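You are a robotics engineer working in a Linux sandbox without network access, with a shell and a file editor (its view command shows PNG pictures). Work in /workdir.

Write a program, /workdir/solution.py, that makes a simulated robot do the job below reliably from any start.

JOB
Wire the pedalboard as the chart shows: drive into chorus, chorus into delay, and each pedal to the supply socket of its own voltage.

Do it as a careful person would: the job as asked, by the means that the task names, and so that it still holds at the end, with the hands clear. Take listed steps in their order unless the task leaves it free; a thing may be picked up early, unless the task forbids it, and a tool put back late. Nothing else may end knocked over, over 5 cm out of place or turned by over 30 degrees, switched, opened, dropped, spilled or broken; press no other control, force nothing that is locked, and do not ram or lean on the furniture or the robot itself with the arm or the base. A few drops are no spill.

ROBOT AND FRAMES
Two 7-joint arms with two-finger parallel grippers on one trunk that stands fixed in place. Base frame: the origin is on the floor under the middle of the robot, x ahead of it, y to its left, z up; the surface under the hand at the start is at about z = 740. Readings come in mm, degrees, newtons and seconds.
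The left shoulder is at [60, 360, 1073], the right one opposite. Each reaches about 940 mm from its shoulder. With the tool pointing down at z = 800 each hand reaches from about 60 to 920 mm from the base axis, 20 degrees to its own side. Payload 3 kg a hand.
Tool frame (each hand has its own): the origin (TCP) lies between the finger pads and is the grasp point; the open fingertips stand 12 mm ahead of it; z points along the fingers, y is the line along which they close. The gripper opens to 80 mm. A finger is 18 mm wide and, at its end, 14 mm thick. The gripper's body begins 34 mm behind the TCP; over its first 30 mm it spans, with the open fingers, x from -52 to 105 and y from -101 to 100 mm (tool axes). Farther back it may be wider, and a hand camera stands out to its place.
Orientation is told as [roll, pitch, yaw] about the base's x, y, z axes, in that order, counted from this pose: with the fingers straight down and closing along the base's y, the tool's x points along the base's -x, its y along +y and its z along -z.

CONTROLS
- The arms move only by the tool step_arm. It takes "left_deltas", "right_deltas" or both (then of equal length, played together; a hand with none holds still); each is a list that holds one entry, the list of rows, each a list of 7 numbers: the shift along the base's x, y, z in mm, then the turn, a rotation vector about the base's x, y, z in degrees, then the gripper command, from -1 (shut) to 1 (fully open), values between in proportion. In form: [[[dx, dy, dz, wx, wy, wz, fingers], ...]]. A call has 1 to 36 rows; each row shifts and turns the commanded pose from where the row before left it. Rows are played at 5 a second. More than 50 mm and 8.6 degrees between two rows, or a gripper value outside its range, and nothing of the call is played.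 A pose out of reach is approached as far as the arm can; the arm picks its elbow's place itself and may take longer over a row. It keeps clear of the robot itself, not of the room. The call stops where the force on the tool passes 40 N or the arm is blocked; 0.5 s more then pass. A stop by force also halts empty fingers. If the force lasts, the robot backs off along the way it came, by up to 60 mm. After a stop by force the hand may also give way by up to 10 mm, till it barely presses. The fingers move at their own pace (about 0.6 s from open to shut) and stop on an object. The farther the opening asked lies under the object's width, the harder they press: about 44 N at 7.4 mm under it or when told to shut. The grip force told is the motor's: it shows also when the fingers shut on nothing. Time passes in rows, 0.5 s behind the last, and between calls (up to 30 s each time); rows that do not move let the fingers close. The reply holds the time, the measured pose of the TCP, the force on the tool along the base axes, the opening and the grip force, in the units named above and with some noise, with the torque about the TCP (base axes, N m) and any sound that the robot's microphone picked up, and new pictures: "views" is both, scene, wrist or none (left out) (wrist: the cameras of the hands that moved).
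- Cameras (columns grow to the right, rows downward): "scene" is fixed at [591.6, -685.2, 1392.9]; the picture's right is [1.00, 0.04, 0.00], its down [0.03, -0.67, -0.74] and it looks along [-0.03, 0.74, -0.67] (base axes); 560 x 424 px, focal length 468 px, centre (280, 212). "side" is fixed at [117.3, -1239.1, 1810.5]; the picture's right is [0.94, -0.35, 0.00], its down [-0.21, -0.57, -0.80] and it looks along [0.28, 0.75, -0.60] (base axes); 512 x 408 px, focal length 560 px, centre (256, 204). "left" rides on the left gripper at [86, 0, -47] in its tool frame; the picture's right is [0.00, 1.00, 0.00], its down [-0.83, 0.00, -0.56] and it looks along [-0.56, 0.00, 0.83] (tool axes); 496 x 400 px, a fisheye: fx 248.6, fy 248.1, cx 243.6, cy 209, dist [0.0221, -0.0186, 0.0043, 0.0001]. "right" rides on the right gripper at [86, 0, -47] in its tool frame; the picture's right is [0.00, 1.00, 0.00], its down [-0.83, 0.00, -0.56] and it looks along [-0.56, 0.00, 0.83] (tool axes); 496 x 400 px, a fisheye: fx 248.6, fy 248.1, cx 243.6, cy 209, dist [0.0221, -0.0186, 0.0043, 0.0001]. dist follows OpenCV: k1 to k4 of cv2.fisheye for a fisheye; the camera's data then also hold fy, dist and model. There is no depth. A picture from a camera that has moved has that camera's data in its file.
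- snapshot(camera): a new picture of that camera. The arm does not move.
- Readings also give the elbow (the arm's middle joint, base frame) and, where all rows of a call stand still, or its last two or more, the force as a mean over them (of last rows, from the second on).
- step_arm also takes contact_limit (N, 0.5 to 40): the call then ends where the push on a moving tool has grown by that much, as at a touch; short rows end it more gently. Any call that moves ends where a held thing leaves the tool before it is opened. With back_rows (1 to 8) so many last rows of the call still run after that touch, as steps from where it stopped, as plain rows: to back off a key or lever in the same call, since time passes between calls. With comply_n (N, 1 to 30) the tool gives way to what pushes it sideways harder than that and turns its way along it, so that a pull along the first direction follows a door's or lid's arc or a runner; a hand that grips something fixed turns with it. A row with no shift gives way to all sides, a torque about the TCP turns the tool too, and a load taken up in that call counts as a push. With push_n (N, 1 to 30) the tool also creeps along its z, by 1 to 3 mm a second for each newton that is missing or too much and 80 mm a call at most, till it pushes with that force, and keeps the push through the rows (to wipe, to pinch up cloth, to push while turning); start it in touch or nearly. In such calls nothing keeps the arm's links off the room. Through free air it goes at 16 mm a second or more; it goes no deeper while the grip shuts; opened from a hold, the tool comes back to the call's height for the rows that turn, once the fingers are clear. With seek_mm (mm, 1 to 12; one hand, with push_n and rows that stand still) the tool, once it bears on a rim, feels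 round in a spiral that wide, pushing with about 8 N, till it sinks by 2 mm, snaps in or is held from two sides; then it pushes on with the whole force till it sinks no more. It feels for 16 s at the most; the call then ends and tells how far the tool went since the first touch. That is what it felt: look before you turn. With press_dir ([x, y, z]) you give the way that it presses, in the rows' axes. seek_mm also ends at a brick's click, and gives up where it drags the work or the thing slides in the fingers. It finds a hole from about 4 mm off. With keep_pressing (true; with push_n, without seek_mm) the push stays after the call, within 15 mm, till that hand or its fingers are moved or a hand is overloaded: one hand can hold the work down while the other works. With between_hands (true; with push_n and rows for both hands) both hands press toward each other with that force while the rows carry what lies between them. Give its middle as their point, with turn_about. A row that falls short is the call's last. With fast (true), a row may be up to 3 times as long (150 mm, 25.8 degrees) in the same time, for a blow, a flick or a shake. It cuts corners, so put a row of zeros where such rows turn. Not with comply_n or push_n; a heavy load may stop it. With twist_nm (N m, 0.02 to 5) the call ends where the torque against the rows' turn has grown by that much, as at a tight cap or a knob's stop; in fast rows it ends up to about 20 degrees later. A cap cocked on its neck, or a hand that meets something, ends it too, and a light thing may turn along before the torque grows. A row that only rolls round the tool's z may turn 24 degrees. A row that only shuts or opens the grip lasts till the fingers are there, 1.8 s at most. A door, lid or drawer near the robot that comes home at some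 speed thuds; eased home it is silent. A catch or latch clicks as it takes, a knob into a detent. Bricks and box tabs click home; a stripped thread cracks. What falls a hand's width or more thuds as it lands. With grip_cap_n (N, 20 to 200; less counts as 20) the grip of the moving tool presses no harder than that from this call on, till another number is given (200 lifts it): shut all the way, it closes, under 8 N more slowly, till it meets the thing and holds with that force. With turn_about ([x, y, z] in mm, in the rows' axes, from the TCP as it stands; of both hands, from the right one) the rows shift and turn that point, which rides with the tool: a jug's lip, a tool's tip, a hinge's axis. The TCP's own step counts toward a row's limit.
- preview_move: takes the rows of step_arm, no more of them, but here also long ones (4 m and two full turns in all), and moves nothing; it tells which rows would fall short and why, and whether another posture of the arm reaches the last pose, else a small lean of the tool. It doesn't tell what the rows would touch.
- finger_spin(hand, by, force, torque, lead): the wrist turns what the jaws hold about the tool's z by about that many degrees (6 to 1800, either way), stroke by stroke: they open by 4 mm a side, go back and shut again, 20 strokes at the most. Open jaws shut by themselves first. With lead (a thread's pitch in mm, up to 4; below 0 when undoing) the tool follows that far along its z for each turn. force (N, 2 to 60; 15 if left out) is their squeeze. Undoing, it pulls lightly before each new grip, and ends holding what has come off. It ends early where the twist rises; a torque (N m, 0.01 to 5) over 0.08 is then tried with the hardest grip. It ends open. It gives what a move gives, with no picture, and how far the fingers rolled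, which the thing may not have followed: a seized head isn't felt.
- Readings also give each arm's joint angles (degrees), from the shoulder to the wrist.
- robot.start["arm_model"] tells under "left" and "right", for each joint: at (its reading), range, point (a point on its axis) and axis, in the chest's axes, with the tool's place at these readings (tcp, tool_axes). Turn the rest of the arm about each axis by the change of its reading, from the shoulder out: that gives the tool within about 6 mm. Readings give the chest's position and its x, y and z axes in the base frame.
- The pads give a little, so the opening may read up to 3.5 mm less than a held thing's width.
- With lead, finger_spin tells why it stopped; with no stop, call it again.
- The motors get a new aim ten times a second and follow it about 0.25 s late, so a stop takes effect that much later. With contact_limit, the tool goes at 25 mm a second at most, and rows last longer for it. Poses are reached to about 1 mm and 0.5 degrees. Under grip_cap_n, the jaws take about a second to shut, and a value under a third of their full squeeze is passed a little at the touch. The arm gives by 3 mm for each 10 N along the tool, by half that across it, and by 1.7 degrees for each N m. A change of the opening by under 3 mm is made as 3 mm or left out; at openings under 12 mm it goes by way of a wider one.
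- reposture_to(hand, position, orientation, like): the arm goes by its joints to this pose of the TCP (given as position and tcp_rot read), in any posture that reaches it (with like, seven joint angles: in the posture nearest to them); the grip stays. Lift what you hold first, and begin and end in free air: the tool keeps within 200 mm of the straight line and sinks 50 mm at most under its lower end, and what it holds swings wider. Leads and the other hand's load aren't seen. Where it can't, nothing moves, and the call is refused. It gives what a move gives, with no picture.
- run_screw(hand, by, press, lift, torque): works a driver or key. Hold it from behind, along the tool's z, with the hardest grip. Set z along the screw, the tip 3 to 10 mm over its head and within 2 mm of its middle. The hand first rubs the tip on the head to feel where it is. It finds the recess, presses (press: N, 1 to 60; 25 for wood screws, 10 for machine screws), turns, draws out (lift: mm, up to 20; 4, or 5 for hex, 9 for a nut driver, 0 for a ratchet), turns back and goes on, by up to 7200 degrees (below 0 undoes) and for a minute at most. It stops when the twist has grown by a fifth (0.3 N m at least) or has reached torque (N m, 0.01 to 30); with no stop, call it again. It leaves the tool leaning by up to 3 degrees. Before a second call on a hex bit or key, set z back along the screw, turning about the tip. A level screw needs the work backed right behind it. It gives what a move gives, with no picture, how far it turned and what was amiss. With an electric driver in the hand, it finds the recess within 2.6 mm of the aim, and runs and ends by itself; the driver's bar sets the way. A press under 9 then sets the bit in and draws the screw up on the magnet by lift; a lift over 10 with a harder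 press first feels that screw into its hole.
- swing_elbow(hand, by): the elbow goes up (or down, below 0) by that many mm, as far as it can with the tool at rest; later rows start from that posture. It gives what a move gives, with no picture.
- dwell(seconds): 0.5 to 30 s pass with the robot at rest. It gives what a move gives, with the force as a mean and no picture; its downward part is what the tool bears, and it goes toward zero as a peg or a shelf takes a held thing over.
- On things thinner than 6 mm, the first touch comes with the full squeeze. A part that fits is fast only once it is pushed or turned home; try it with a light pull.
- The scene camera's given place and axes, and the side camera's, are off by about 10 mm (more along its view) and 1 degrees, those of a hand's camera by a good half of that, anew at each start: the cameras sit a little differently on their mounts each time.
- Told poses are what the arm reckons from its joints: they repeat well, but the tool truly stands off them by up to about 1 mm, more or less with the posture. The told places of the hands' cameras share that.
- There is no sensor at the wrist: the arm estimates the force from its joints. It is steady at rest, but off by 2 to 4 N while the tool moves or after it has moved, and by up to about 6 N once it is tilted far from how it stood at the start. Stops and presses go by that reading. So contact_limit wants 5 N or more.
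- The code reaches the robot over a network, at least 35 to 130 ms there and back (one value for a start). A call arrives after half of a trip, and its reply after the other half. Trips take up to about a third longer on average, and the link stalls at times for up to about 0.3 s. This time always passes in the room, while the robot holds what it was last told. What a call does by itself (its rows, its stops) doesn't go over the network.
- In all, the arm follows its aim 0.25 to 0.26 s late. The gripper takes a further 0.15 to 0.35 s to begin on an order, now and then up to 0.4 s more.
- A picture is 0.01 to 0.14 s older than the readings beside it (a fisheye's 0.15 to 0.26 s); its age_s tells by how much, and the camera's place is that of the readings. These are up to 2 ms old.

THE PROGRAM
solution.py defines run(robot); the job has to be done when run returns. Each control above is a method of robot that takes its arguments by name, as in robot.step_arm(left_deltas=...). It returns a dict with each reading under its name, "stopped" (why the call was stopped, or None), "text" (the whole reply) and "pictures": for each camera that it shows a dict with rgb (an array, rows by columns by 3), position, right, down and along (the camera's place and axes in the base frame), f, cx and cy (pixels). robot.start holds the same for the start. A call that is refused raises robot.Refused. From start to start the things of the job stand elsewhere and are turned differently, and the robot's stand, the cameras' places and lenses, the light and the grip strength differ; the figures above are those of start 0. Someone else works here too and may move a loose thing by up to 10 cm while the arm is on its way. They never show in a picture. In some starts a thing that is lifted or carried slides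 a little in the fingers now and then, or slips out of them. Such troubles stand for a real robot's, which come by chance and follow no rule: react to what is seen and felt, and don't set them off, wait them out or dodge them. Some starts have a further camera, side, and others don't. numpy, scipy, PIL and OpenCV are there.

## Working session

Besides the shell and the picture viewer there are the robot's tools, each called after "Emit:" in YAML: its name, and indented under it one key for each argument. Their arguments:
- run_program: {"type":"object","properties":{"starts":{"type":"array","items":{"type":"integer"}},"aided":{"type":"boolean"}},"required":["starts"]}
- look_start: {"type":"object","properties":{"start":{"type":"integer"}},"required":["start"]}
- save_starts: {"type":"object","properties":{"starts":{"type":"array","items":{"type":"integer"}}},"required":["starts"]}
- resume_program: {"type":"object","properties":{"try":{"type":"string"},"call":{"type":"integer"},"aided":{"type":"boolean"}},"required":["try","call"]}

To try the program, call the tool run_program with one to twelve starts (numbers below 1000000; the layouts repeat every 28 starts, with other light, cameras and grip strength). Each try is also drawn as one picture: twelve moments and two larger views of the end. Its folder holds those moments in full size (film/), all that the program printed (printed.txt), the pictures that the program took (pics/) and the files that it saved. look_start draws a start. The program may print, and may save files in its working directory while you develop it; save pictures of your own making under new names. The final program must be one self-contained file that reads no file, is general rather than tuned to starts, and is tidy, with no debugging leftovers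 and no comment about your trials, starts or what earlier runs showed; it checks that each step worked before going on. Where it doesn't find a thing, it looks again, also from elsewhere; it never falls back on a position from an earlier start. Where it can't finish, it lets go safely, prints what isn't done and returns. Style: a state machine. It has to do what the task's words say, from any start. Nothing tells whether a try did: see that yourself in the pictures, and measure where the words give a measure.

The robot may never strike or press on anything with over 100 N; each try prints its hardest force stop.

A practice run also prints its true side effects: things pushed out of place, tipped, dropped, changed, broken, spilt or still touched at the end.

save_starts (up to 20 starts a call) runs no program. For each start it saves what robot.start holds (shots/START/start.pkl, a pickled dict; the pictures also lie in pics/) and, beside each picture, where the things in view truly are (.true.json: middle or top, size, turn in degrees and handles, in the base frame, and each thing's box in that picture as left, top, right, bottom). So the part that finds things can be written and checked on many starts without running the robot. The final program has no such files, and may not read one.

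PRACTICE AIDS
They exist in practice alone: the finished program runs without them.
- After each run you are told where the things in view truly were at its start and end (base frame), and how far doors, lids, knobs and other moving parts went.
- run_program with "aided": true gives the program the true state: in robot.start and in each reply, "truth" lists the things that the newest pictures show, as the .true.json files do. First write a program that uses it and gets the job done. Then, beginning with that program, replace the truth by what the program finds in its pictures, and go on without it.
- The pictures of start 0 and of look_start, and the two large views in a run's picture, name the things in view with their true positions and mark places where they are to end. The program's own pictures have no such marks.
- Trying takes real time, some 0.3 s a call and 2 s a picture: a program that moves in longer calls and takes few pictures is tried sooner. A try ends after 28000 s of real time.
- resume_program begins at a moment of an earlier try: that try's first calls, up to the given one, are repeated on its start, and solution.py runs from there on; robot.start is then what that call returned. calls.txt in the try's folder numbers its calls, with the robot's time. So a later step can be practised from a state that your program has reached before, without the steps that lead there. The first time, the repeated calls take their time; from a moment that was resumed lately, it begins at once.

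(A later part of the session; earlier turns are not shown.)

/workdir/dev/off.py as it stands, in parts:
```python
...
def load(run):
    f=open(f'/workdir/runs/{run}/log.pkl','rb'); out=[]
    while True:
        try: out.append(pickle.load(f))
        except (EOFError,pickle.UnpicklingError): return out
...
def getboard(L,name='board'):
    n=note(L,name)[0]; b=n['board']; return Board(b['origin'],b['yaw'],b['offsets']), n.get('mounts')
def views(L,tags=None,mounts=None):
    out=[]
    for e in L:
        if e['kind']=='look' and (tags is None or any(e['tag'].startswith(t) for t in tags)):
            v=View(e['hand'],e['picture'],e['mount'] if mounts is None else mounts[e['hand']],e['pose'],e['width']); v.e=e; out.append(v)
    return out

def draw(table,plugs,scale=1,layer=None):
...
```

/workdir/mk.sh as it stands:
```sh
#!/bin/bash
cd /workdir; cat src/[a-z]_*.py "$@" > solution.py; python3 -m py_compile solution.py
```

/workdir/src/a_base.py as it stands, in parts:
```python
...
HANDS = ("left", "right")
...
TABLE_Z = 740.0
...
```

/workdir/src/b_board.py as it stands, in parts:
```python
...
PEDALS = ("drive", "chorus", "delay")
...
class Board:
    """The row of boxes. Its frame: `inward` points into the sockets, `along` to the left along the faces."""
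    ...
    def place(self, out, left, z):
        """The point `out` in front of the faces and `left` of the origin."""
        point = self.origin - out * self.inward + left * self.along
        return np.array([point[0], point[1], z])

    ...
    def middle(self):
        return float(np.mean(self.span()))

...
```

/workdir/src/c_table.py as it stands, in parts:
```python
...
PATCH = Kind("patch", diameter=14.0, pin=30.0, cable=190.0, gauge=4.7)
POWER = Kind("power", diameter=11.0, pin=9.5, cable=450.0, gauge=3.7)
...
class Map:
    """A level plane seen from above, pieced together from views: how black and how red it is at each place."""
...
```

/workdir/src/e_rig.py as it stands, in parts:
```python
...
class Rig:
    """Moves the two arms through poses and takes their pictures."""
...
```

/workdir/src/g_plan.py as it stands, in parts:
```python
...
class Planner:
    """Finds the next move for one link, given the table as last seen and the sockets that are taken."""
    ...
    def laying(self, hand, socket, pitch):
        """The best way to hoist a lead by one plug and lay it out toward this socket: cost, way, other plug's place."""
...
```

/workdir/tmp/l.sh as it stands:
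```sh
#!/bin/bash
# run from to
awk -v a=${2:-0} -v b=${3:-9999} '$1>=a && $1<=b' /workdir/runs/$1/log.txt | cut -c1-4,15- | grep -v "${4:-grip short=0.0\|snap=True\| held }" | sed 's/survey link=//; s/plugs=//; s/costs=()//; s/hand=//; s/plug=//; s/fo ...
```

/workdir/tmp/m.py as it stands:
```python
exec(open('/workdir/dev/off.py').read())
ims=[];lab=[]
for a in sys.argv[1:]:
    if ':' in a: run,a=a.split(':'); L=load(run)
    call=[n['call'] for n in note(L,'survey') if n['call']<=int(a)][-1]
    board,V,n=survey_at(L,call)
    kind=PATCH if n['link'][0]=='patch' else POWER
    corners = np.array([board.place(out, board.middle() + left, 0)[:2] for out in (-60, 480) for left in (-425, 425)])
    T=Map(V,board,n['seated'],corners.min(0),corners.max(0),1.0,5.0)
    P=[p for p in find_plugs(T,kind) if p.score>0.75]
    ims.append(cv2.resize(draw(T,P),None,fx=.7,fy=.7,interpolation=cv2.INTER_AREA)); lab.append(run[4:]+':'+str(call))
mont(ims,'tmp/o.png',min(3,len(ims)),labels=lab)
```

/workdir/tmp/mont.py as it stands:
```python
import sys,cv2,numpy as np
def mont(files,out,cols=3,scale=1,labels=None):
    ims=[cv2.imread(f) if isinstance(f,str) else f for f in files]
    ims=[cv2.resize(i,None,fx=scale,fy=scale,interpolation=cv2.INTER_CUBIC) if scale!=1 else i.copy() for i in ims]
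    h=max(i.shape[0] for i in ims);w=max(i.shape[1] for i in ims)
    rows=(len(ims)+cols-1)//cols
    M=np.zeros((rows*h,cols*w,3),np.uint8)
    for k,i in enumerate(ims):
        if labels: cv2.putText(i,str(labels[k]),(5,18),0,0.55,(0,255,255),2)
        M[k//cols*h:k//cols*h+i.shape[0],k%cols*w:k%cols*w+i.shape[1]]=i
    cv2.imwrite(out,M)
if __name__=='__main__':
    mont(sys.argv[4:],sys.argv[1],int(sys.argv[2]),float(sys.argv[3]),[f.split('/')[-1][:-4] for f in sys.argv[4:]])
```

View /workdir/tmp/o.png

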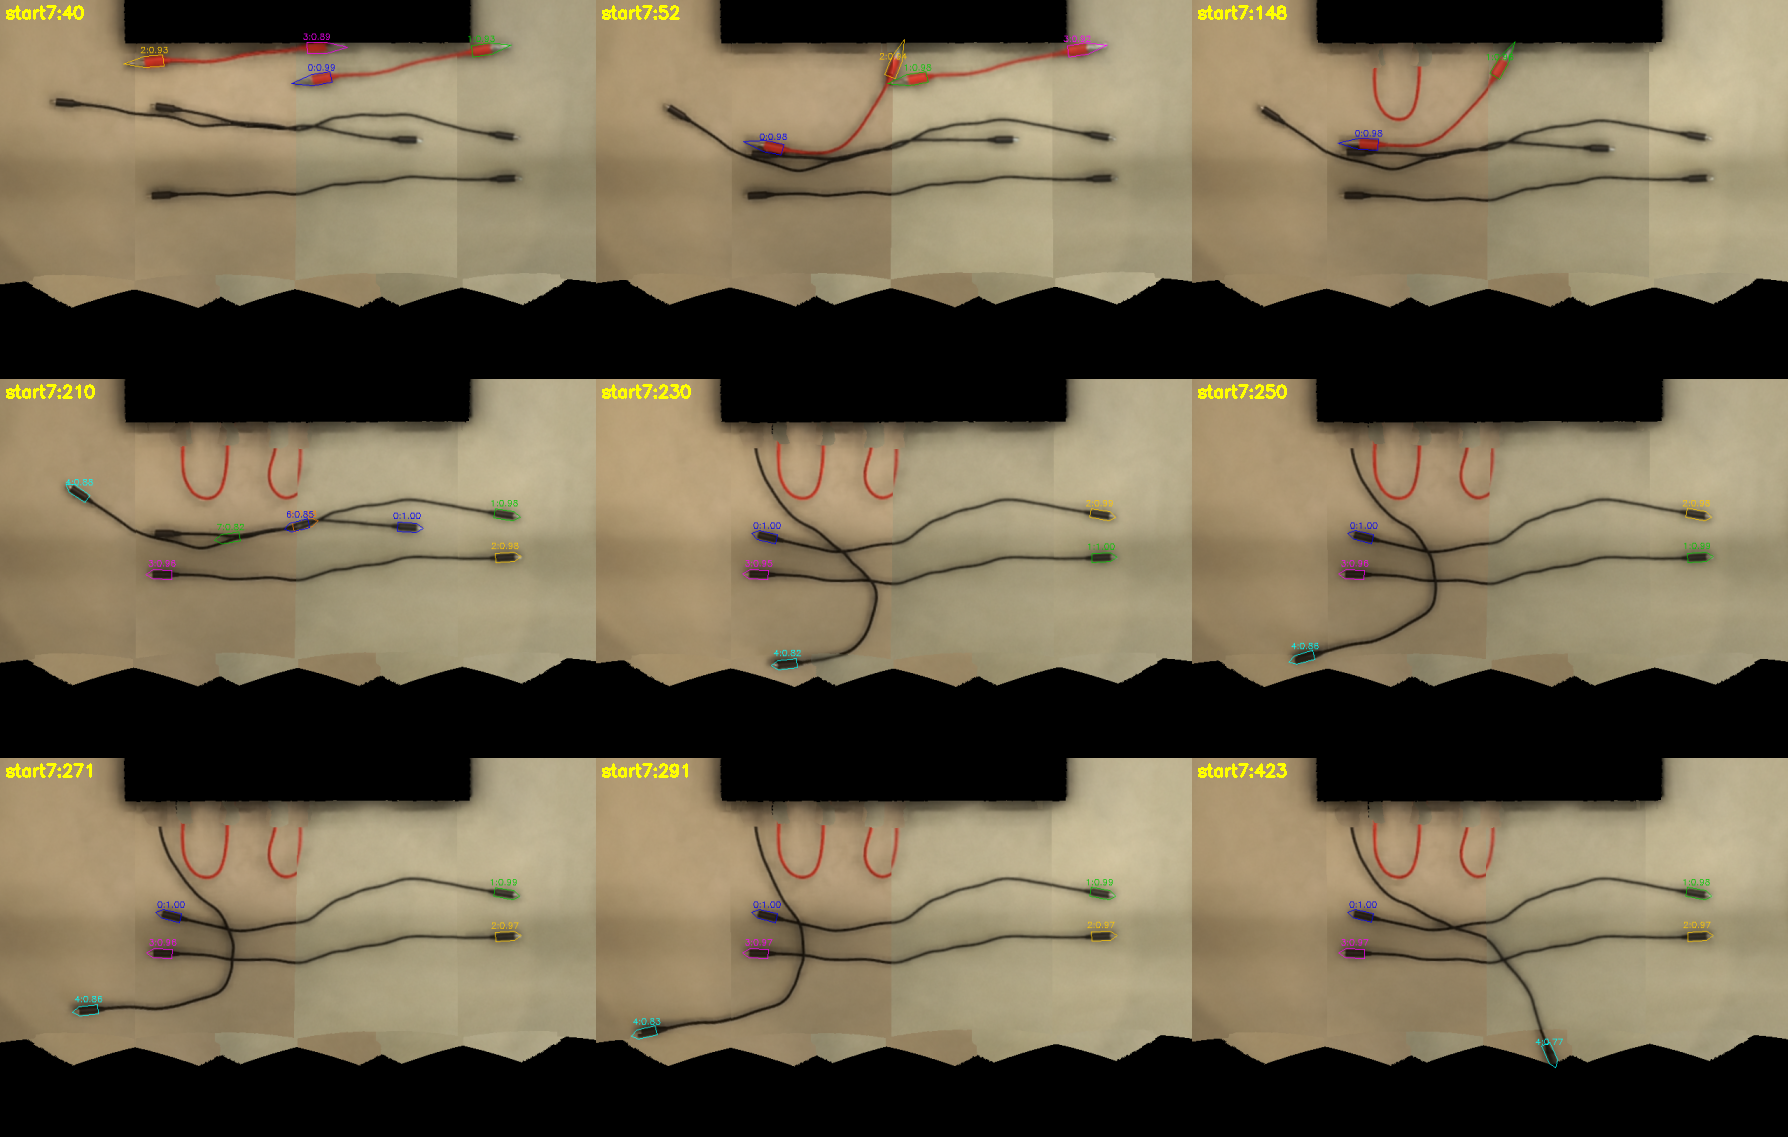

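```bash
cd /workdir && tmp/l.sh 018_start4 150 | grep -v " close " | cut -c1-110 | head -40; python3 - <<'E'
import re,glob,numpy as np
E={'patch':[],'power':[]}
for f in sorted(glob.glob('runs/018*/log.txt')):
    ls=open(f).read().split('\n'); last=None
    for l in ls:
        if 'PLAN' in l: last=l
        m=re.search(r'survey link=(\w+) n=\d+ plugs=\((-?\d+),(-?\d+)@(-?\d+)[^ ]*\) costs=\(.+\) exp=\[ *(\S+) +(\S+) *\]',l)
        if m and last and 'to=(' in last:
            x,y,h,ex,ey=map(float,m.groups()[1:]); E[m[1]].append(int(np.hypot(x-ex,y-ey))); last=None
print(E)
E
```

```text
163 patch n=1 (545,102@158:1.00) costs=(-9.1 45) exp=[534.2 10.9]
165 PLAN left 545,102@158:1.00 g=(-2.5 12 -10) yaw=-190.2 to=(delay 0) cost=9.5
173 !! the plug sits badly in the fingers
185 patch n=1 (610,-69@-103:0.99) costs=(-11.3 45) exp=[610.4 -65.5]
187 PLAN left 610,-69@-103:0.99 g=(-2.5 0 -10) yaw=-103.4 to=(delay 0) cost=10.9
205 power n=8 (598,-160@-87:0.97 592,331@94:0.92 640,-312@-91:0.97 656,179@85:0.87 652,278@103:0.96 652,-202@-
207 PLAN left 598,-160@-87:0.97 g=(-2.5 0 0) yaw=-87.3 to=[ 549.7 -165.4 752. 0. 0. -87.3] cost=23.9
225 power n=9 (594,321@91:0.95 550,-168@-88:0.89 640,-311@-89:0.97 656,180@85:0.87 652,278@104:0.96 652,-202@-
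227 PLAN right 640,-311@-89:0.97 g=(-2.5 0 0) yaw=-89.3 to=[ 589.5 -305.5 752. 0. 0. -89.3] cost=23.9
245 power n=9 (654,-203@-101:0.97 651,278@104:0.97 594,321@90:0.94 550,-168@-88:0.90 589,-308@-90:0.92 657,177
247 PLAN left 594,321@90:0.94 g=(-2.5 0 0) yaw=89.8 to=[550.5 329.6 752. 0. 0. 89.8] cost=24.5
265 power n=10 (654,-203@-101:0.97 651,278@105:0.94 589,-308@-90:0.92 657,179@88:0.86 551,-157@-95:0.91 551,33
267 PLAN right 589,-308@-90:0.92 g=(-2.5 12 0) yaw=-77.8 to=[ 549. -325.5 752. 0. 0. -77.8] cost=26.2
285 power n=8 (652,278@104:0.98 654,-203@-101:0.96 655,147@75:0.96 551,-329@-80:0.86 551,331@92:0.88 553,-158@
287 PLAN left 652,278@104:0.98 g=(-2.5 -12 0) yaw=92.1 to=[610.6 309.5 752. 0. 0. 92.1] cost=26.8
305 power n=10 (656,-173@-86:1.00 612,313@93:0.98 655,146@75:0.99 551,-329@-80:0.88 551,331@91:0.89 553,-158@-
307 PLAN right 656,-173@-86:1.00 g=(-2.5 0 0) yaw=-86.1 to=[ 609.6 -185.5 752. 0. 0. -86.1] cost=25.4
325 power n=12 (609,-190@-87:0.98 613,303@92:0.97 654,146@75:0.98 551,-329@-80:0.87 551,331@92:0.89 553,-158@-
327 PLAN left 551,331@92:0.89 g=(-2.5 -12 0) yaw=80.3 to=[510.2 349.7 752. 0. 0. 80.3] cost=26.5
345 power n=12 (610,-189@-88:0.98 613,302@91:0.98 654,146@75:0.98 551,-329@-80:0.88 511,350@84:0.87 550,-129@-
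347 PLAN right 551,-329@-80:0.88 g=(-2.5 12 0) yaw=-67.9 to=[ 608.6 -325.7 752. 0. 0. -67.9] cost=27.4
365 power n=12 (610,-189@-86:0.98 613,303@92:0.98 653,137@75:0.99 610,-329@-65:0.93 512,351@82:0.87) exp=[ 608
367 PLAN left 512,351@82:0.87 g=(-2.5 -12 0) yaw=70.2 to=[569.7 349.7 752. 0. 0. 70.2] cost=27.8
385 power n=14 (610,-189@-87:0.98 613,302@93:0.98 653,136@75:0.95 610,-329@-65:0.90 572,352@71:0.92) exp=[569.
387 PLAN left 613,302@93:0.98 g=(-2.5 0 0) yaw=93.3 to=[630.7 349.5 752. 0. 0. 93.3] cost=37.2
405 power n=12 (608,-137@-97:1.00 635,353@93:0.99 653,137@75:0.98 610,-329@-65:0.91 572,351@72:0.91) exp=[630.
407 PLAN left 635,353@93:0.99 g=(-2.5 0 0) yaw=93.5 to=[530.7 349.6 752. 0. 0. 93.5] cost=24
425 power n=15 (653,137@74:0.98 610,-329@-65:0.92 611,-126@-90:0.96 573,352@68:0.92 533,352@96:0.88 555,-123@-
427 PLAN left 555,-123@-111:0.75 g=(6 12 0) yaw=-99.4 to=[ 508.8 -153.8 752. 0. 0. -99.4] cost=32.4
429 !! the plug isn't where it was seen
435 power n=14 (612,-126@-91:0.98 572,352@71:0.95 653,137@73:0.97 611,-328@-64:0.95 534,352@94:0.87 556,-124@-
437 PLAN left 612,-126@-91:0.98 g=(-2.5 0 0) yaw=-90.8 to=[ 609.8 -185.5 752. 0. 0. -90.8] cost=35.7
456 power n=11 (653,137@74:0.98 610,-328@-64:0.92 611,-190@-93:0.99 533,289@101:0.80 573,351@69:0.94 557,-125@
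458 PLAN left 533,289@101:0.80 g=(-2.5 -25 0) yaw=76 to=[489.9 309.8 752. 0. 0. 76. ] cost=33
471 end real=1207.5 cpu=73.9
{'patch': [71, 21, 45, 39, 29, 96, 42, 13, 29, 28, 12, 1, 41, 35, 112, 8, 33, 91, 3, 7, 10, 89, 47, 40, 49, 71, 37], 'power': [35, 91, 35, 35, 38, 99, 41, 55, 99, 290, 122, 42, 58, 81, 89, 53, 67, 34, 112, 50, 13, 99, 40, 55, 55, 54, 55, 65, 472, 90, 66, 52, 193, 273, 35, 100, 95, 68, 58, 55, 58, 56, 81, 229, 71]}
```

```bash
cd /workdir && tmp/l.sh 018_start24 150 | cut -c1-110 | grep -B2 -A1 "!!\|HEARD" | head -60; echo; tmp/l.sh 018_start11 150 | cut -c1-110 | grep -B2 -A1 "!!\|HEARD\|STOP\|snap" | head -70
```

```text
211 power n=7 () costs=(51.1 52.9 56) exp=[ 321.1 -107.7]
213 PLAN left 667,201@-0:1.00 g=(-2.5 0 0) yaw=-0.1 to=(drive 1) cost=1.4
218 HEARD tag=unplug what=pop
230 power n=7 (310,-69@-103:0.86) costs=(-17.7 22.9 24.5) exp=[ 321.1 -107.7]
--
272 PLAN right 344,59@176:0.67 g=(-2.5 0 0) yaw=176.2 to=(chorus 1) cost=10
274 close (332,58@-4:0.81)
274 !! the plug isn't where it was seen
281 power n=5 (343,58@176:0.67) costs=(19.4 39.7 49.9) exp=[321.4 109.5]
283 PLAN right 343,58@176:0.67 g=(-2.5 0 0) yaw=176.1 to=(chorus 1) cost=27.8
285 close ()
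285 !! the plug isn't where it was seen
292 power n=5 (343,59@176:0.65) costs=(16.8 35 44.8) exp=[321.4 109.5]
294 PLAN right 343,59@176:0.65 g=(-2.5 0 0) yaw=176 to=(chorus 1) cost=46.4
296 close (332,58@-4:0.80)
296 !! the plug isn't where it was seen
303 power n=4 (344,59@176:0.68) costs=(18.3 38.6 49.3) exp=[321.4 109.5]
--
331 PLAN right 679,-335@-88:0.95 g=(-2.5 12 0) yaw=-76.1 to=(supply 1) cost=10.8
333 close (678,-334@-90:0.99 678,-328@94:0.80)
333 !! the plug lies too near the board for this grasp
339 power n=5 (679,-334@-89:0.97 592,151@114:0.92) exp=[321.4 109.5]
--
392 power n=4 () costs=(45 48.4 69.2) exp=[321.4 140.5]
394 PLAN right 666,-169@-0:1.00 g=(-2.5 0 0) yaw=-0.1 to=(supply 1) cost=0
399 HEARD tag=unplug what=pop
403 seek off=[-2.3 -1. 3.5 -0.8 1.8 0.8] snap=False w=9.6
--
425 power n=4 () costs=(45 64 66.8) exp=[321.4 140.5]
427 PLAN right 666,-169@-0:1.00 g=(-2.5 0 0) yaw=-0.1 to=(supply 1) cost=0
431 !! the fingers came down on something beside the socket
438 power n=4 () costs=(45 58.9 73) exp=[321.4 140.5]
--
450 power n=4 () costs=(45 62.6 80.3) exp=[321.4 140.5]
452 PLAN right 666,-169@-0:1.00 g=(-2.5 0 0) yaw=-0.1 to=(supply 1) cost=0.9
457 HEARD tag=unplug what=pop
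464 end real=1404.1 cpu=58.9

204 PLAN left 595,198@57:0.88 g=(-2.5 -25 -20) yaw=31.7 to=[528.2 190.1 754.4 0. -20. 56.7] cost=47.7
206 close (597,202@55:0.86)
217 HEARD tag=survey what=pop
223 power n=3 (527,190@60:0.98) costs=(-25.6 17 28.6) exp=[528.2 190.1]
--
227 close (526,190@62:0.91 521,178@-109:0.75)
231 grip short=8 crowded=True dz=7.5
231 !! the fingers came down on something beside the plug
235 gaps gaps=(0 -0.5 -0.5 0.5 -0.5 6.5 -2)
237 PLAN right 659,-139@-0:1.00 g=(-2.5 0 0) yaw=-0.1 to=(supply 0) cost=0
242 HEARD tag=unplug what=pop
252 power n=10 () costs=(-18.4 -17.3 22.7) exp=[528.2 190.1]
--
264 power n=7 () costs=(-1.7 -1.5 40.4) exp=[528.2 190.1]
266 PLAN right 666,-201@-0:1.00 g=(-2.5 0 0) yaw=-0.1 to=(supply 2) cost=0
271 HEARD tag=unplug what=pop
283 power n=4 () costs=(21.7 28.8 47.9) exp=[320.7 108.9]
--
291 PLAN left 442,125@56:0.78 g=(-2.5 0 0) yaw=56.4 to=(chorus 1) cost=7.9
293 close ()
293 !! the plug isn't where it was seen
299 power n=4 () costs=(22.7 29 47.6) exp=[320.7 108.9]
--
312 power n=6 () costs=(30.6 31 42.3) exp=[320.7 108.9]
314 PLAN right 666,-201@-0:1.00 g=(-2.5 0 0) yaw=-0.1 to=(supply 2) cost=1.1
319 HEARD tag=unplug what=pop
332 power n=4 (383,113@81:0.88) costs=(6.8 22.2 46.8) exp=[395.4 153.2]
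--
353 PLAN right 555,188@28:0.99 g=(-2.5 0 0) yaw=27.6 to=(supply 1) cost=1.2
355 close (555,188@28:0.95 549,185@-152:0.79)
360 HEARD tag=carry what=thud
367 power n=11 (650,-268@-93:0.99) exp=[396.4 84. ]
--
412 PLAN left 521,26@61:0.76 g=(-2.5 0 0) yaw=60.7 to=(drive 1) cost=8.4
414 close ()
414 !! the plug isn't where it was seen
420 power n=13 (607,71@-5:0.68) exp=None
422 PLAN left 607,71@-5:0.68 g=(-2.5 0 -10) yaw=-5.2 to=(drive 1) cost=14.7
424 close ()
424 !! the plug isn't where it was seen
430 power n=12 (520,24@62:0.76) exp=None
432 PLAN left 520,24@62:0.76 g=(-2.5 0 0) yaw=61.7 to=(drive 1) cost=26.4
434 close ()
434 !! the plug isn't where it was seen
440 power n=12 (522,28@60:0.76) exp=None
442 PLAN left 522,28@60:0.76 g=(-2.5 0 0) yaw=60.3 to=(drive 1) cost=44.3
444 close ()
444 !! the plug isn't where it was seen
450 power n=13 (521,26@60:0.78) exp=None
```

```bash
cd /workdir && python3 tmp/m.py 018_start24:199 270 380 018_start11:202 252 283 367 412 018_start10:300 && tmp/l.sh 018_start11 330 412 | cut -c1-110 | grep "PLAN\|!!\|HEARD\|gaps"
```

```text
334 PLAN right 383,113@81:0.88 g=(-2.5 0 0) yaw=81 to=(chorus 1) cost=5.5
353 PLAN right 555,188@28:0.99 g=(-2.5 0 0) yaw=27.6 to=(supply 1) cost=1.2
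360 HEARD tag=carry what=thud
369 PLAN right 650,-268@-93:0.99 g=(-2.5 12 0) yaw=-81.3 to=(supply 1) cost=9.6
390 PLAN right 379,133@79:0.90 g=(-2.5 -12 0) yaw=67.3 to=(delay 1) cost=5
404 gaps gaps=(-0.5 -0.5 0 1.5 None None 0 -1.5 1 -1.5)
412 PLAN left 521,26@61:0.76 g=(-2.5 0 0) yaw=60.7 to=(drive 1) cost=8.4
```

View /workdir/tmp/o.png

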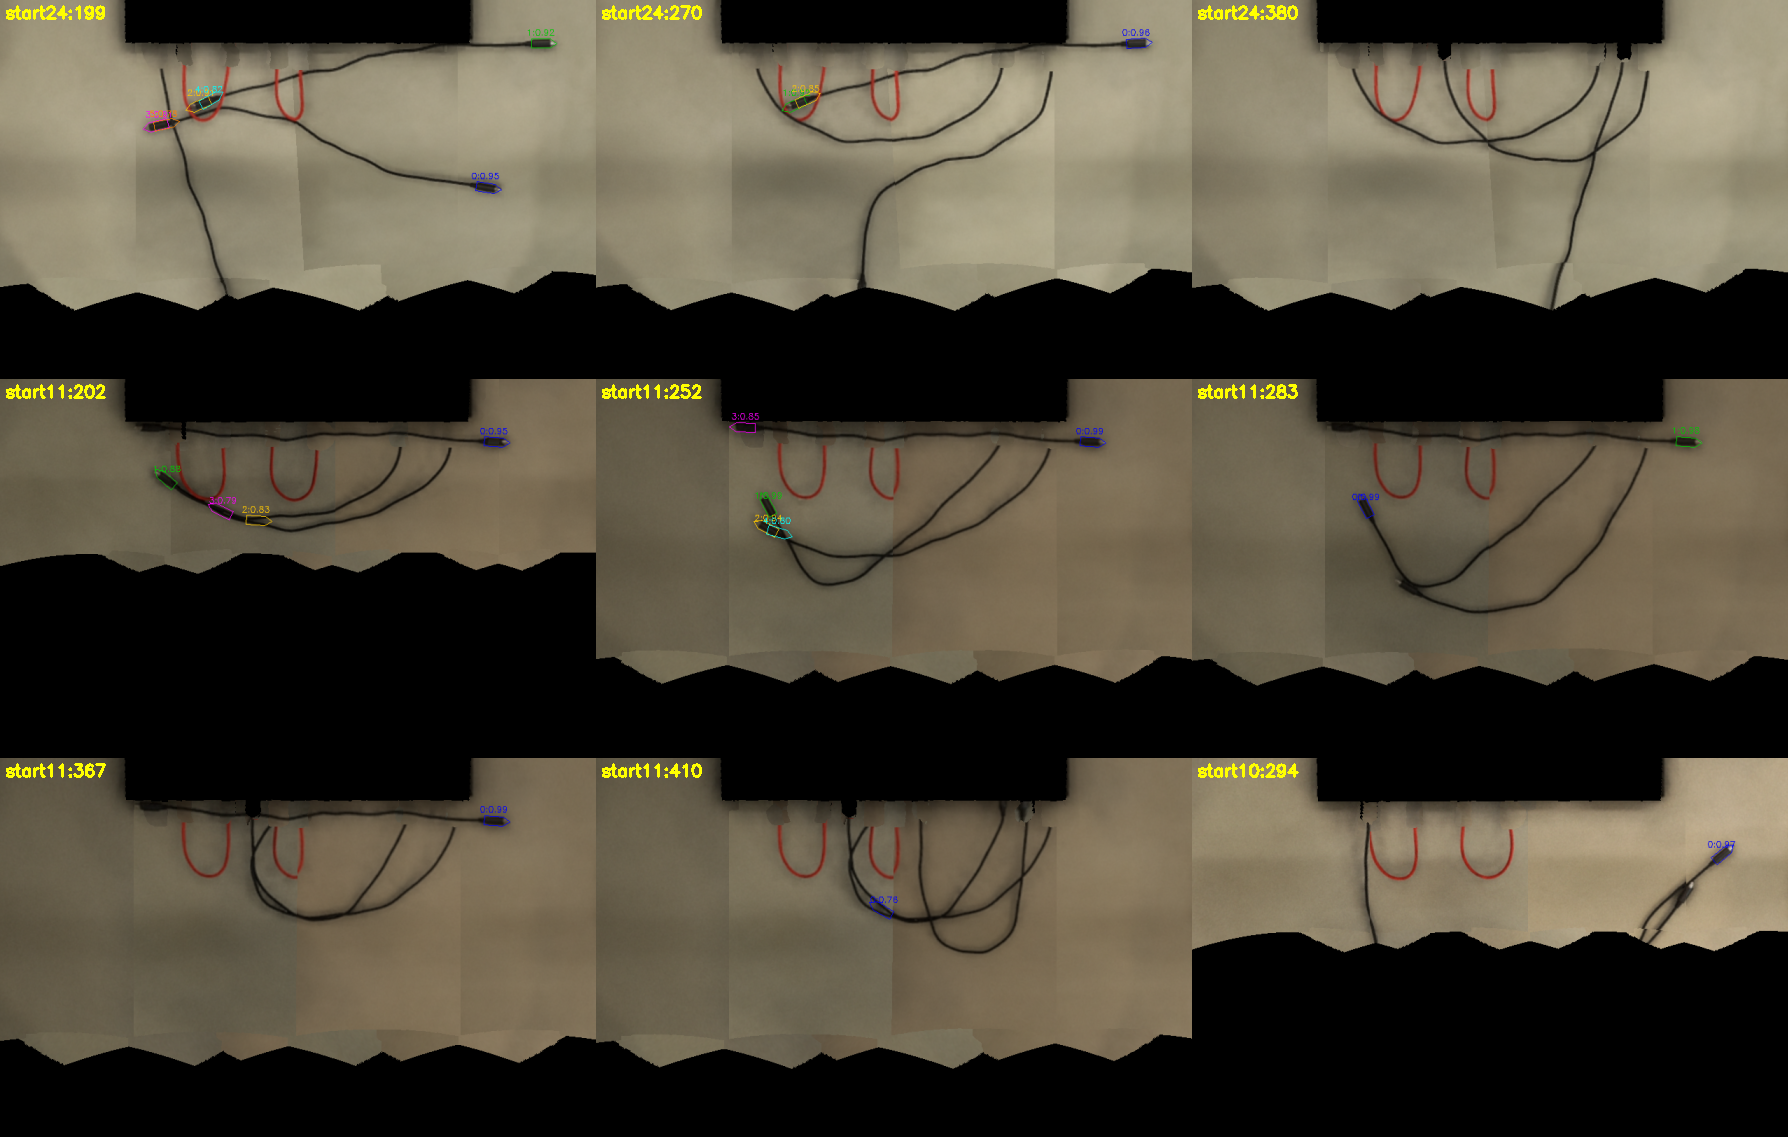

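```bash
cd /workdir && python3 - <<'E'
exec(open('dev/off.py').read())
for run,a,b in (('018_start7',217,222),('018_start24',394,404),('018_start24',427,432)):
  for e in load(run):
    if e['kind']=='move' and a<=e['call']<=b:
        h=list(e['paths'])[0]; r=e['reading']; print(e['call'],e['tag'],round(r['time_s'],1),h,r[h+'_position'],r[h+'_tcp_rot'],r[h+'_width'],str(e['stopped'])[:40],[np.round(p[[0,1,2,5]]).tolist() for p in e['paths'][h]][:5] if e['tag']=='carry' else '')
E
sed -n 219,222p runs/018_start7/calls.txt | cut -c1-200
cat > solution.py <<'E'
import numpy as np
def run(robot):
    for k,w in enumerate((0,2,3,5)):
        if w: robot.dwell(seconds=w)
        out=[]
        for i in range(7):
            r=robot.snapshot(camera="scene")
            P=[t['centre'] for t in r['truth'] if t['name']=='power plug' and 750<t['centre'][2]<1000 and t['centre'][0]<640]
            out.append((r.get('time_s'),[round(x) for x in P[0]] if P else None))
            import time; time.sleep(0.1)
        print(out)
E
```

```text
217 grip 382.6 left [528.4, -143.1, 753.4] [-0.1, 0.1, -95.4] 21.9 None 
218 grip 384.7 left [528.4, -143.2, 753.4] [-0.1, 0.1, -95.4] 10.0 None 
219 carry 389.9 left [364.6, -34.2, 1260.8] [0.0, 0.0, 38.8] 9.7 None [[529.0, -143.0, 822.0, -95.0], [365.0, -33.0, 1260.0, 39.0]]
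220 carry 396.0 left [642.5, 198.6, 821.9] [-0.2, -0.1, 0.1] 9.7 None [[404.0, 33.0, 1150.0, 47.0], [444.0, 99.0, 1047.0, 53.0], [498.0, 153.0, 955.0, 35.0], [567.0, 187.0, 876.0, 18.0], [643.0, 199.0, 822.0, 0.0]]
221 insert 397.8 left [647.9, 199.0, 785.2] [-0.2, -0.1, 0.1] 9.7 None 
222 insert 402.6 left [666.1, 200.3, 784.5] [0.5, 2.0, 0.1] 9.7 stopped in row 4 (left hand): it sank an 
395 unplug 707.8 right [664.4, -168.7, 822.1] [0.0, 0.0, -0.2] 18.6 None 
396 unplug 708.8 right [664.3, -168.6, 797.2] [0.0, 0.0, -0.2] 18.6 None 
397 unplug 711.1 right [664.7, -168.5, 782.6] [0.0, 0.0, -0.2] 18.6 None 
398 unplug 713.1 right [664.6, -169.5, 782.3] [0.0, 0.1, -0.3] 9.9 None 
399 unplug 715.7 right [641.4, -168.9, 783.1] [0.0, 0.0, -0.2] 9.9 None 
400 carry 721.1 right [366.8, 63.0, 1260.1] [0.2, 0.1, -36.4] 9.9 None [[640.0, -169.0, 795.0, -0.0], [550.0, -169.0, 822.0, -0.0], [366.0, 64.0, 1260.0, -37.0]]
401 carry 727.1 right [643.3, -169.2, 821.5] [0.3, -0.1, 0.1] 9.9 None [[404.0, -3.0, 1150.0, -45.0], [444.0, -69.0, 1047.0, -53.0], [499.0, -123.0, 955.0, -35.0], [567.0, -157.0, 876.0, -18.0], [643.0, -169.0, 822.0, -0.0]]
402 insert 728.9 right [649.9, -168.8, 782.4] [0.3, -0.1, 0.1] 9.9 None 
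403 insert 746.6 right [662.3, -170.0, 785.7] [-0.8, 1.8, 0.7] 9.6 None 
404 insert 748.2 right [668.2, -169.8, 784.0] [-1.0, 2.6, 0.5] 9.6 None 
428 unplug 778.5 right [667.5, -174.9, 820.1] [-0.1, -0.1, -0.8] 18.6 None 
429 unplug 779.4 right [667.5, -175.3, 795.2] [-0.1, -0.1, -0.8] 18.6 None 
430 unplug 780.8 right [667.4, -174.8, 792.8] [-0.2, -0.1, -0.9] 18.6 stopped in row 4 (right hand): the force 
431 unplug 781.8 right [667.4, -174.8, 792.8] [-0.1, -0.1, -0.8] 18.6 None 
432 recover 783.1 right [667.3, -175.0, 850.5] [-0.1, -0.1, -0.8] 18.6 None 
219 389.9 s step_arm
220 396.0 s step_arm
221 397.8 s step_arm
222 402.6 s step_arm
```

```bash
cd /workdir && python3 - <<'E'
exec(open('dev/off.py').read())
for run in sorted(glob.glob('runs/018*')):
  out=[]
  for e in load(run[5:]):
    if e['kind']=='move' and not e['options']:
      for h,p in e['paths'].items():
        if p and not e['stopped']:
            r=e['reading']; d=np.array(r[h+'_position'])-p[-1][:3]
            if 3<np.linalg.norm(d)<30: out.append((e['call'],e['tag'][:3],h[0],np.round(d).astype(int).tolist()))
  print(run,len(out),out[:4])
for e in load('018_start24'):
    if e['kind']=='move' and 402<=e['call']<=412:
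        r=e['reading']; h='right'; p=e['paths'].get(h); print(e['call'],e['tag'],r[h+'_position'],r[h+'_tcp_rot'],p[-1] if p else None,e['options'].keys(),str(e['stopped'])[:150])
E
```

```text
runs/018_start10 2 [(435, 'sur', 'l', [0, 3, -2]), (448, 'che', 'l', [-1, 2, -2])]
runs/018_start11 8 [(212, 'set', 'l', [3, 0, -1]), (216, 'set', 'l', [2, 1, -2]), (451, 'sur', 'l', [-2, -2, 0]), (454, 'sur', 'l', [-3, -2, 0])]
runs/018_start14 0 []
runs/018_start16 3 [(278, 'sur', 'l', [-3, -2, -1]), (281, 'sur', 'l', [-3, -2, 0]), (294, 'che', 'l', [-3, -2, 0])]
runs/018_start2 3 [(128, 'gri', 'r', [0, -2, 3]), (201, 'car', 'r', [-2, 3, -1]), (287, 'sur', 'l', [-1, -2, -3])]
runs/018_start24 14 [(46, 'sur', 'l', [-1, -3, 0]), (67, 'sur', 'l', [-2, -3, -1]), (70, 'sur', 'l', [-1, -3, -1]), (78, 'gri', 'l', [-1, -3, 0])]
runs/018_start3 3 [(78, 'gri', 'l', [3, -2, 1]), (82, 'car', 'l', [3, -3, 1]), (84, 'ins', 'l', [3, -2, 1])]
runs/018_start4 30 [(151, 'car', 'l', [-3, 2, -1]), (154, 'ins', 'l', [-2, 2, -1]), (388, 'app', 'l', [3, 0, 2]), (390, 'gri', 'l', [3, 0, 2])]
runs/018_start5 11 [(95, 'sur', 'r', [-2, -2, -1]), (98, 'sur', 'r', [-3, -2, -1]), (101, 'sur', 'r', [-3, -3, -1]), (115, 'sur', 'r', [-3, -2, -1])]
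runs/018_start7 52 [(233, 'app', 'r', [-2, -2, 0]), (239, 'car', 'r', [-2, -2, 0]), (240, 'set', 'r', [-2, -2, 0]), (241, 'set', 'r', [-3, -2, 0])]
runs/018_start8 11 [(123, 'sur', 'r', [2, 3, 0]), (126, 'sur', 'r', [2, 2, 0]), (129, 'sur', 'r', [2, 2, 0]), (146, 'sur', 'r', [2, 3, 0])]
runs/018_start9 31 [(115, 'sur', 'r', [-2, 1, -3]), (121, 'sur', 'r', [-2, 1, -3]), (135, 'sur', 'r', [-2, 1, -2]), (138, 'sur', 'r', [-2, 1, -2])]
402 insert [649.9, -168.8, 782.4] [0.3, -0.1, 0.1] [ 649.1 -169.   782.2    0.     0.    -0.1] dict_keys([]) None
403 insert [662.3, -170.0, 785.7] [-0.8, 1.8, 0.7] None dict_keys(['push_n', 'seek_mm', 'press_dir']) None
404 insert [668.2, -169.8, 784.0] [-1.0, 2.6, 0.5] [ 673.6 -170.   785.7   -0.8    1.8    0.7] dict_keys(['contact_limit']) None
405 insert [668.1, -169.9, 784.0] [-1.0, 2.3, 0.7] [ 667.7 -169.8  784.    -1.     2.6    0.5] dict_keys([]) None
406 release [668.1, -169.7, 784.0] [-1.0, 2.4, 0.7] None dict_keys([]) None
407 release [668.0, -176.4, 838.8] [-1.0, 2.4, -0.1] [ 664.7 -169.8  840.    -1.     2.6    0.5] dict_keys([]) None
408 survey [585.4, -109.6, 957.2] [-0.4, 17.7, -0.6] [ 582.2 -102.4  958.7    0.    18.    -0.1] dict_keys([]) None
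411 survey [585.8, -338.9, 957.0] [-0.4, 17.7, -0.6] [ 581.9 -332.4  958.7    0.    18.    -0.1] dict_keys([]) None
```

Emit:
resume_program:
  try: "018_start7"
  call: 219
  aided: true

```text
start 7: the program ran to its end; ended at 409 s after 31 calls; force stops 0; side effects: pb power1 b is still touched; picture: runs/019_start7/film.png
truly, at the start (base frame, mm): patch lead middle [660.0, 99.0, 743.0]; patch plug middle [650.0, 224.0, 747.0], turned -175.0 degrees; patch plug middle [673.0, -27.0, 747.0], turned 5.0 degrees; patch lead middle [646.0, -139.0, 743.0]; patch plug middle [625.0, -15.0, 747.0], turned -170.0 degrees; patch plug middle [669.0, -263.0, 747.0], turned 10.0 degrees; power lead middle [474.0, -41.0, 742.0]; power plug middle [462.0, 205.0, 745.0], turned -177.0 degrees; power plug middle [485.0, -286.0, 745.0], turned -177.0 degrees; power lead middle [565.0, 100.0, 743.0]; power plug middle [593.0, 344.0, 745.0], turned -5.0 degrees; power plug middle [540.0, -144.0, 745.0], turned 178.0 degrees; power lead middle [567.0, -42.0, 744.0]; power plug middle [586.0, 200.0, 745.0], turned 172.0 degrees; power plug middle [546.0, -284.0, 745.0], turned -8.0 degrees; switch ring middle [564.0, -456.0, 757.0], turned -90.0 degrees
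truly, at the end (base frame, mm): patch lead middle [603.0, 28.0, 766.0]; patch plug middle [677.0, -5.0, 776.0], turned 93.0 degrees; patch plug middle [677.0, 51.0, 776.0], turned -89.0 degrees; patch lead middle [602.0, 142.0, 767.0]; patch plug middle [677.0, 169.0, 776.0], turned 92.0 degrees; patch plug middle [677.0, 113.0, 776.0], turned -86.0 degrees; power lead middle [466.0, -41.0, 742.0]; power plug middle [462.0, 203.0, 746.0], turned 178.0 degrees; power plug middle [485.0, -286.0, 746.0], turned 2.0 degrees; power lead middle [315.0, -71.0, 1044.0]; power plug middle [311.0, -76.0, 798.0], turned 44.0 degrees; power plug middle [366.0, -34.0, 1252.0], turned -68.0 degrees; power lead middle [532.0, -46.0, 742.0]; power plug middle [515.0, 191.0, 746.0], turned -14.0 degrees; power plug middle [546.0, -284.0, 746.0], turned -9.0 degrees; thumb wheel middle [516.0, -456.0, 758.0], turned -90.0 degrees
[(None, [300, -119, 803]), (None, [219, -116, 815]), (None, [257, -56, 804]), (None, [351, -18, 801]), (None, [397, -36, 805]), (None, [346, -96, 800]), (None, [255, -123, 808])]
[(None, [251, -81, 805]), (None, [309, -33, 799]), (None, [368, -29, 801]), (None, [346, -85, 798]), (None, [280, -118, 804]), (None, [252, -95, 805]), (None, [296, -44, 799])]
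[(None, [276, -75, 801]), (None, [311, -40, 798]), (None, [344, -46, 798]), (None, [335, -84, 798]), (None, [301, -107, 800]), (None, [281, -94, 801]), (None, [291, -58, 799])]
[(None, [310, -81, 798]), (None, [310, -80, 798]), (None, [310, -79, 798]), (None, [310, -78, 798]), (None, [311, -77, 798]), (None, [311, -76, 798]), (None, [311, -76, 798])]
```

```bash
cd /workdir && ./mk.sh && cat > tmp/t14.py <<'E'
exec(open('dev/off.py').read())
class R: start=pickle.load(open('/workdir/shots/0/start.pkl','rb'))
rig=Rig(R); print(rig.wrist_range, rig.shoulder)
class T:
    covered=bulky=None
    def sample(s,l,p): return np.zeros(np.shape(p)[:-1])
off=dict(drive=188.5,chorus=70.5,delay=-47.5,supply=-181.5)
for fx in (680,730,780):
  for mid in (-88,-38,12,62,112):
    b=Board([fx,mid,776.5],0,off); s=f'{fx} {mid:4d} '
    for link in [(PATCH,('drive',2),('chorus',0)),(PATCH,('chorus',2),('delay',0))]+[(POWER,(p,1),('supply',k)) for p in PEDALS for k in (0,2)]:
        pl=Planner(rig,b,T(),link,set(),[]); s+=' |'
        for h in HANDS:
            s+=' %2.0f'%min(99,min(pl.laying(h,so,pi)[0]+abs(pi)/7 for so in link[1:] for pi in (0,-10)))
    print(s)
E
python3 tmp/t14.py; python3 - <<'E'
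exec(open('dev/off.py').read())
for e in load('018_start24'):
    if e['kind']=='move' and 403<=e['call']<=406: r=e['reading']; print(e['call'],r['right_contact_force'],r['text'][:330] if e['call']==403 else '')
E
```

```text
{'left': [np.float64(-209.0), np.float64(119.0)], 'right': [np.float64(-119.0), np.float64(209.0)]} {'left': array([  60.2,  360. , 1073.2]), 'right': array([  60.2, -360. , 1073.2])}
680  -88  |  0  0 |  1  0 |  3  0 |  3  0 | 28  0 | 28  0 | 99  0 | 99  0
680  -38  |  0  2 |  0  0 |  2  3 |  2  3 |  6  0 | 25  0 |  6  0 | 99  0
680   12  |  0 27 |  0  0 |  1 25 |  3 25 |  1  0 |  3  0 |  1  0 | 99  0
680   62  |  0 31 |  0  1 |  0 25 |  3 25 |  0  1 |  2  1 |  0  0 |  3  0
680  112  |  0 99 |  0  5 |  0 25 |  0 25 |  0  6 |  0  6 |  0  0 |  0  0
730  -88  |  1  4 | 27  0 |  4  4 |  4  4 | 99  0 | 99  0 | 99  0 | 99  0
730  -38  |  0 28 |  4  1 |  4 25 |  4 25 | 26  1 | 26  1 | 99  0 | 99  0
730   12  |  0 99 |  1  3 |  3 25 |  3 25 |  6  2 |  6  2 | 99  0 | 99  0
730   62  |  0 99 |  0  6 |  3 25 |  3 25 |  3  6 |  4  6 |  3  0 | 99  0
730  112  |  0 99 |  0 31 |  1 26 |  4 25 |  1 26 |  3 25 |  3  2 |  5  1
780  -88  |  5 31 | 99  3 | 25 25 | 25 25 | 99  1 | 99  1 | 99  0 | 99  0
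780  -38  |  3 99 | 30  6 |  5 25 |  5 25 | 99  4 | 99  4 | 99  0 | 99  0
780   12  |  1 99 |  7 29 | 25 25 | 25 25 | 25 25 | 25 25 | 99  1 | 99  1
780   62  |  0 99 |  3 99 |  3 25 |  3 25 |  5 25 |  5 25 | 99  3 | 99  3
780  112  |  0 99 |  1 99 |  5 99 |  4 25 |  5 99 | 25 25 |  9 99 | 99 25
403 [-11.3, 10.3, 6.6] time_s: 746.6
left_position: [440.3, 467.6, 1079.9]
left_tcp_rot: [-0.2, 0.2, 0.3]
left_contact_force: [-1.2, 2.0, -1.2]
left_mean force: [-0.82, 1.34, -0.99]
left_wrist_torque: [0.01, -0.17, 0.14]
left_width: 80.0
left_finger_force: 0.1
left_joint angles: [3.6, -28.4, -17.8, 144.5, -9.3, 63.3, -7.7]
left_elbow: [-20.0, 390.1, 1
404 [-25.1, 8.9, 8.8] 
405 [-8.3, 12.1, 4.5] 
406 [-1.5, 0.7, 2.3] 
```

```bash
cd /workdir && cat > tmp/g.py <<'E'
exec(open('dev/off.py').read())
ims=[];lab=[]
for run in sys.argv[1:]:
    L=load(run); b,_=getboard(L); V=views(L,['check'])
    for k in range(0,len(V),2):
        corners = np.array([b.place(out, b.middle() + left, 0)[:2] for out in (-10, 90) for left in (-260, 260)])
        T=Map(V[k:k+2], b, (), corners.min(axis=0), corners.max(axis=0), 0.5, b.origin[2] - TABLE_Z)
        ims+=[draw(T,[])[:,60:-60],draw(T,[],layer=T.black+.5*T.red)[:,60:-60]]; lab+=[run+':%d'%V[k].e['call'],'']
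mont(ims,'tmp/o.png',2,labels=lab)
E
python3 tmp/g.py 018_start11 018_start9 018_start16; grep -h gaps runs/018*/log.txt | cut -c15-
```

```text
gaps gaps=(-1.5 -1.0 -0.5 0.5 -1.5 -2.0 -1.0 -1.5 0.0 -2.0)
gaps gaps=(0.0 -0.5 -0.5 0.5 -0.5 6.5 -2.0)
gaps gaps=(-0.5 -0.5 0.0 1.5 None None 0.0 -1.5 1.0 -1.5)
gaps gaps=(-0.5 -0.5 0.0 0.0 -1.5 -2.0 -0.5 -1.5 1.0 -2.0)
gaps gaps=(-1.0 -0.5 -0.5 0.5 -1.5 -2.0 -0.5 -1.0 1.5 -1.5)
gaps gaps=(-0.5 -0.5 -0.5 0.5 -1.5 -2.0 -0.5 -2.0 0.5 -2.0)
gaps gaps=(-0.5 -0.5 0.0 1.0 -1.0 -2.0 -0.5 -1.0 0.5 -1.5)
gaps gaps=(-0.5 -0.5 0.0 1.0 -1.5 -2.0 0.0 -1.5 1.0 -1.5)
gaps gaps=(-1.0 -1.0 -0.5 0.0 -1.5 -2.0 -0.5 -1.0 1.0 -1.5)
gaps gaps=(-1.0 -0.5 -0.5 0.5 -1.0 -2.0 -1.0 -2.0 0.0 -2.0)
```

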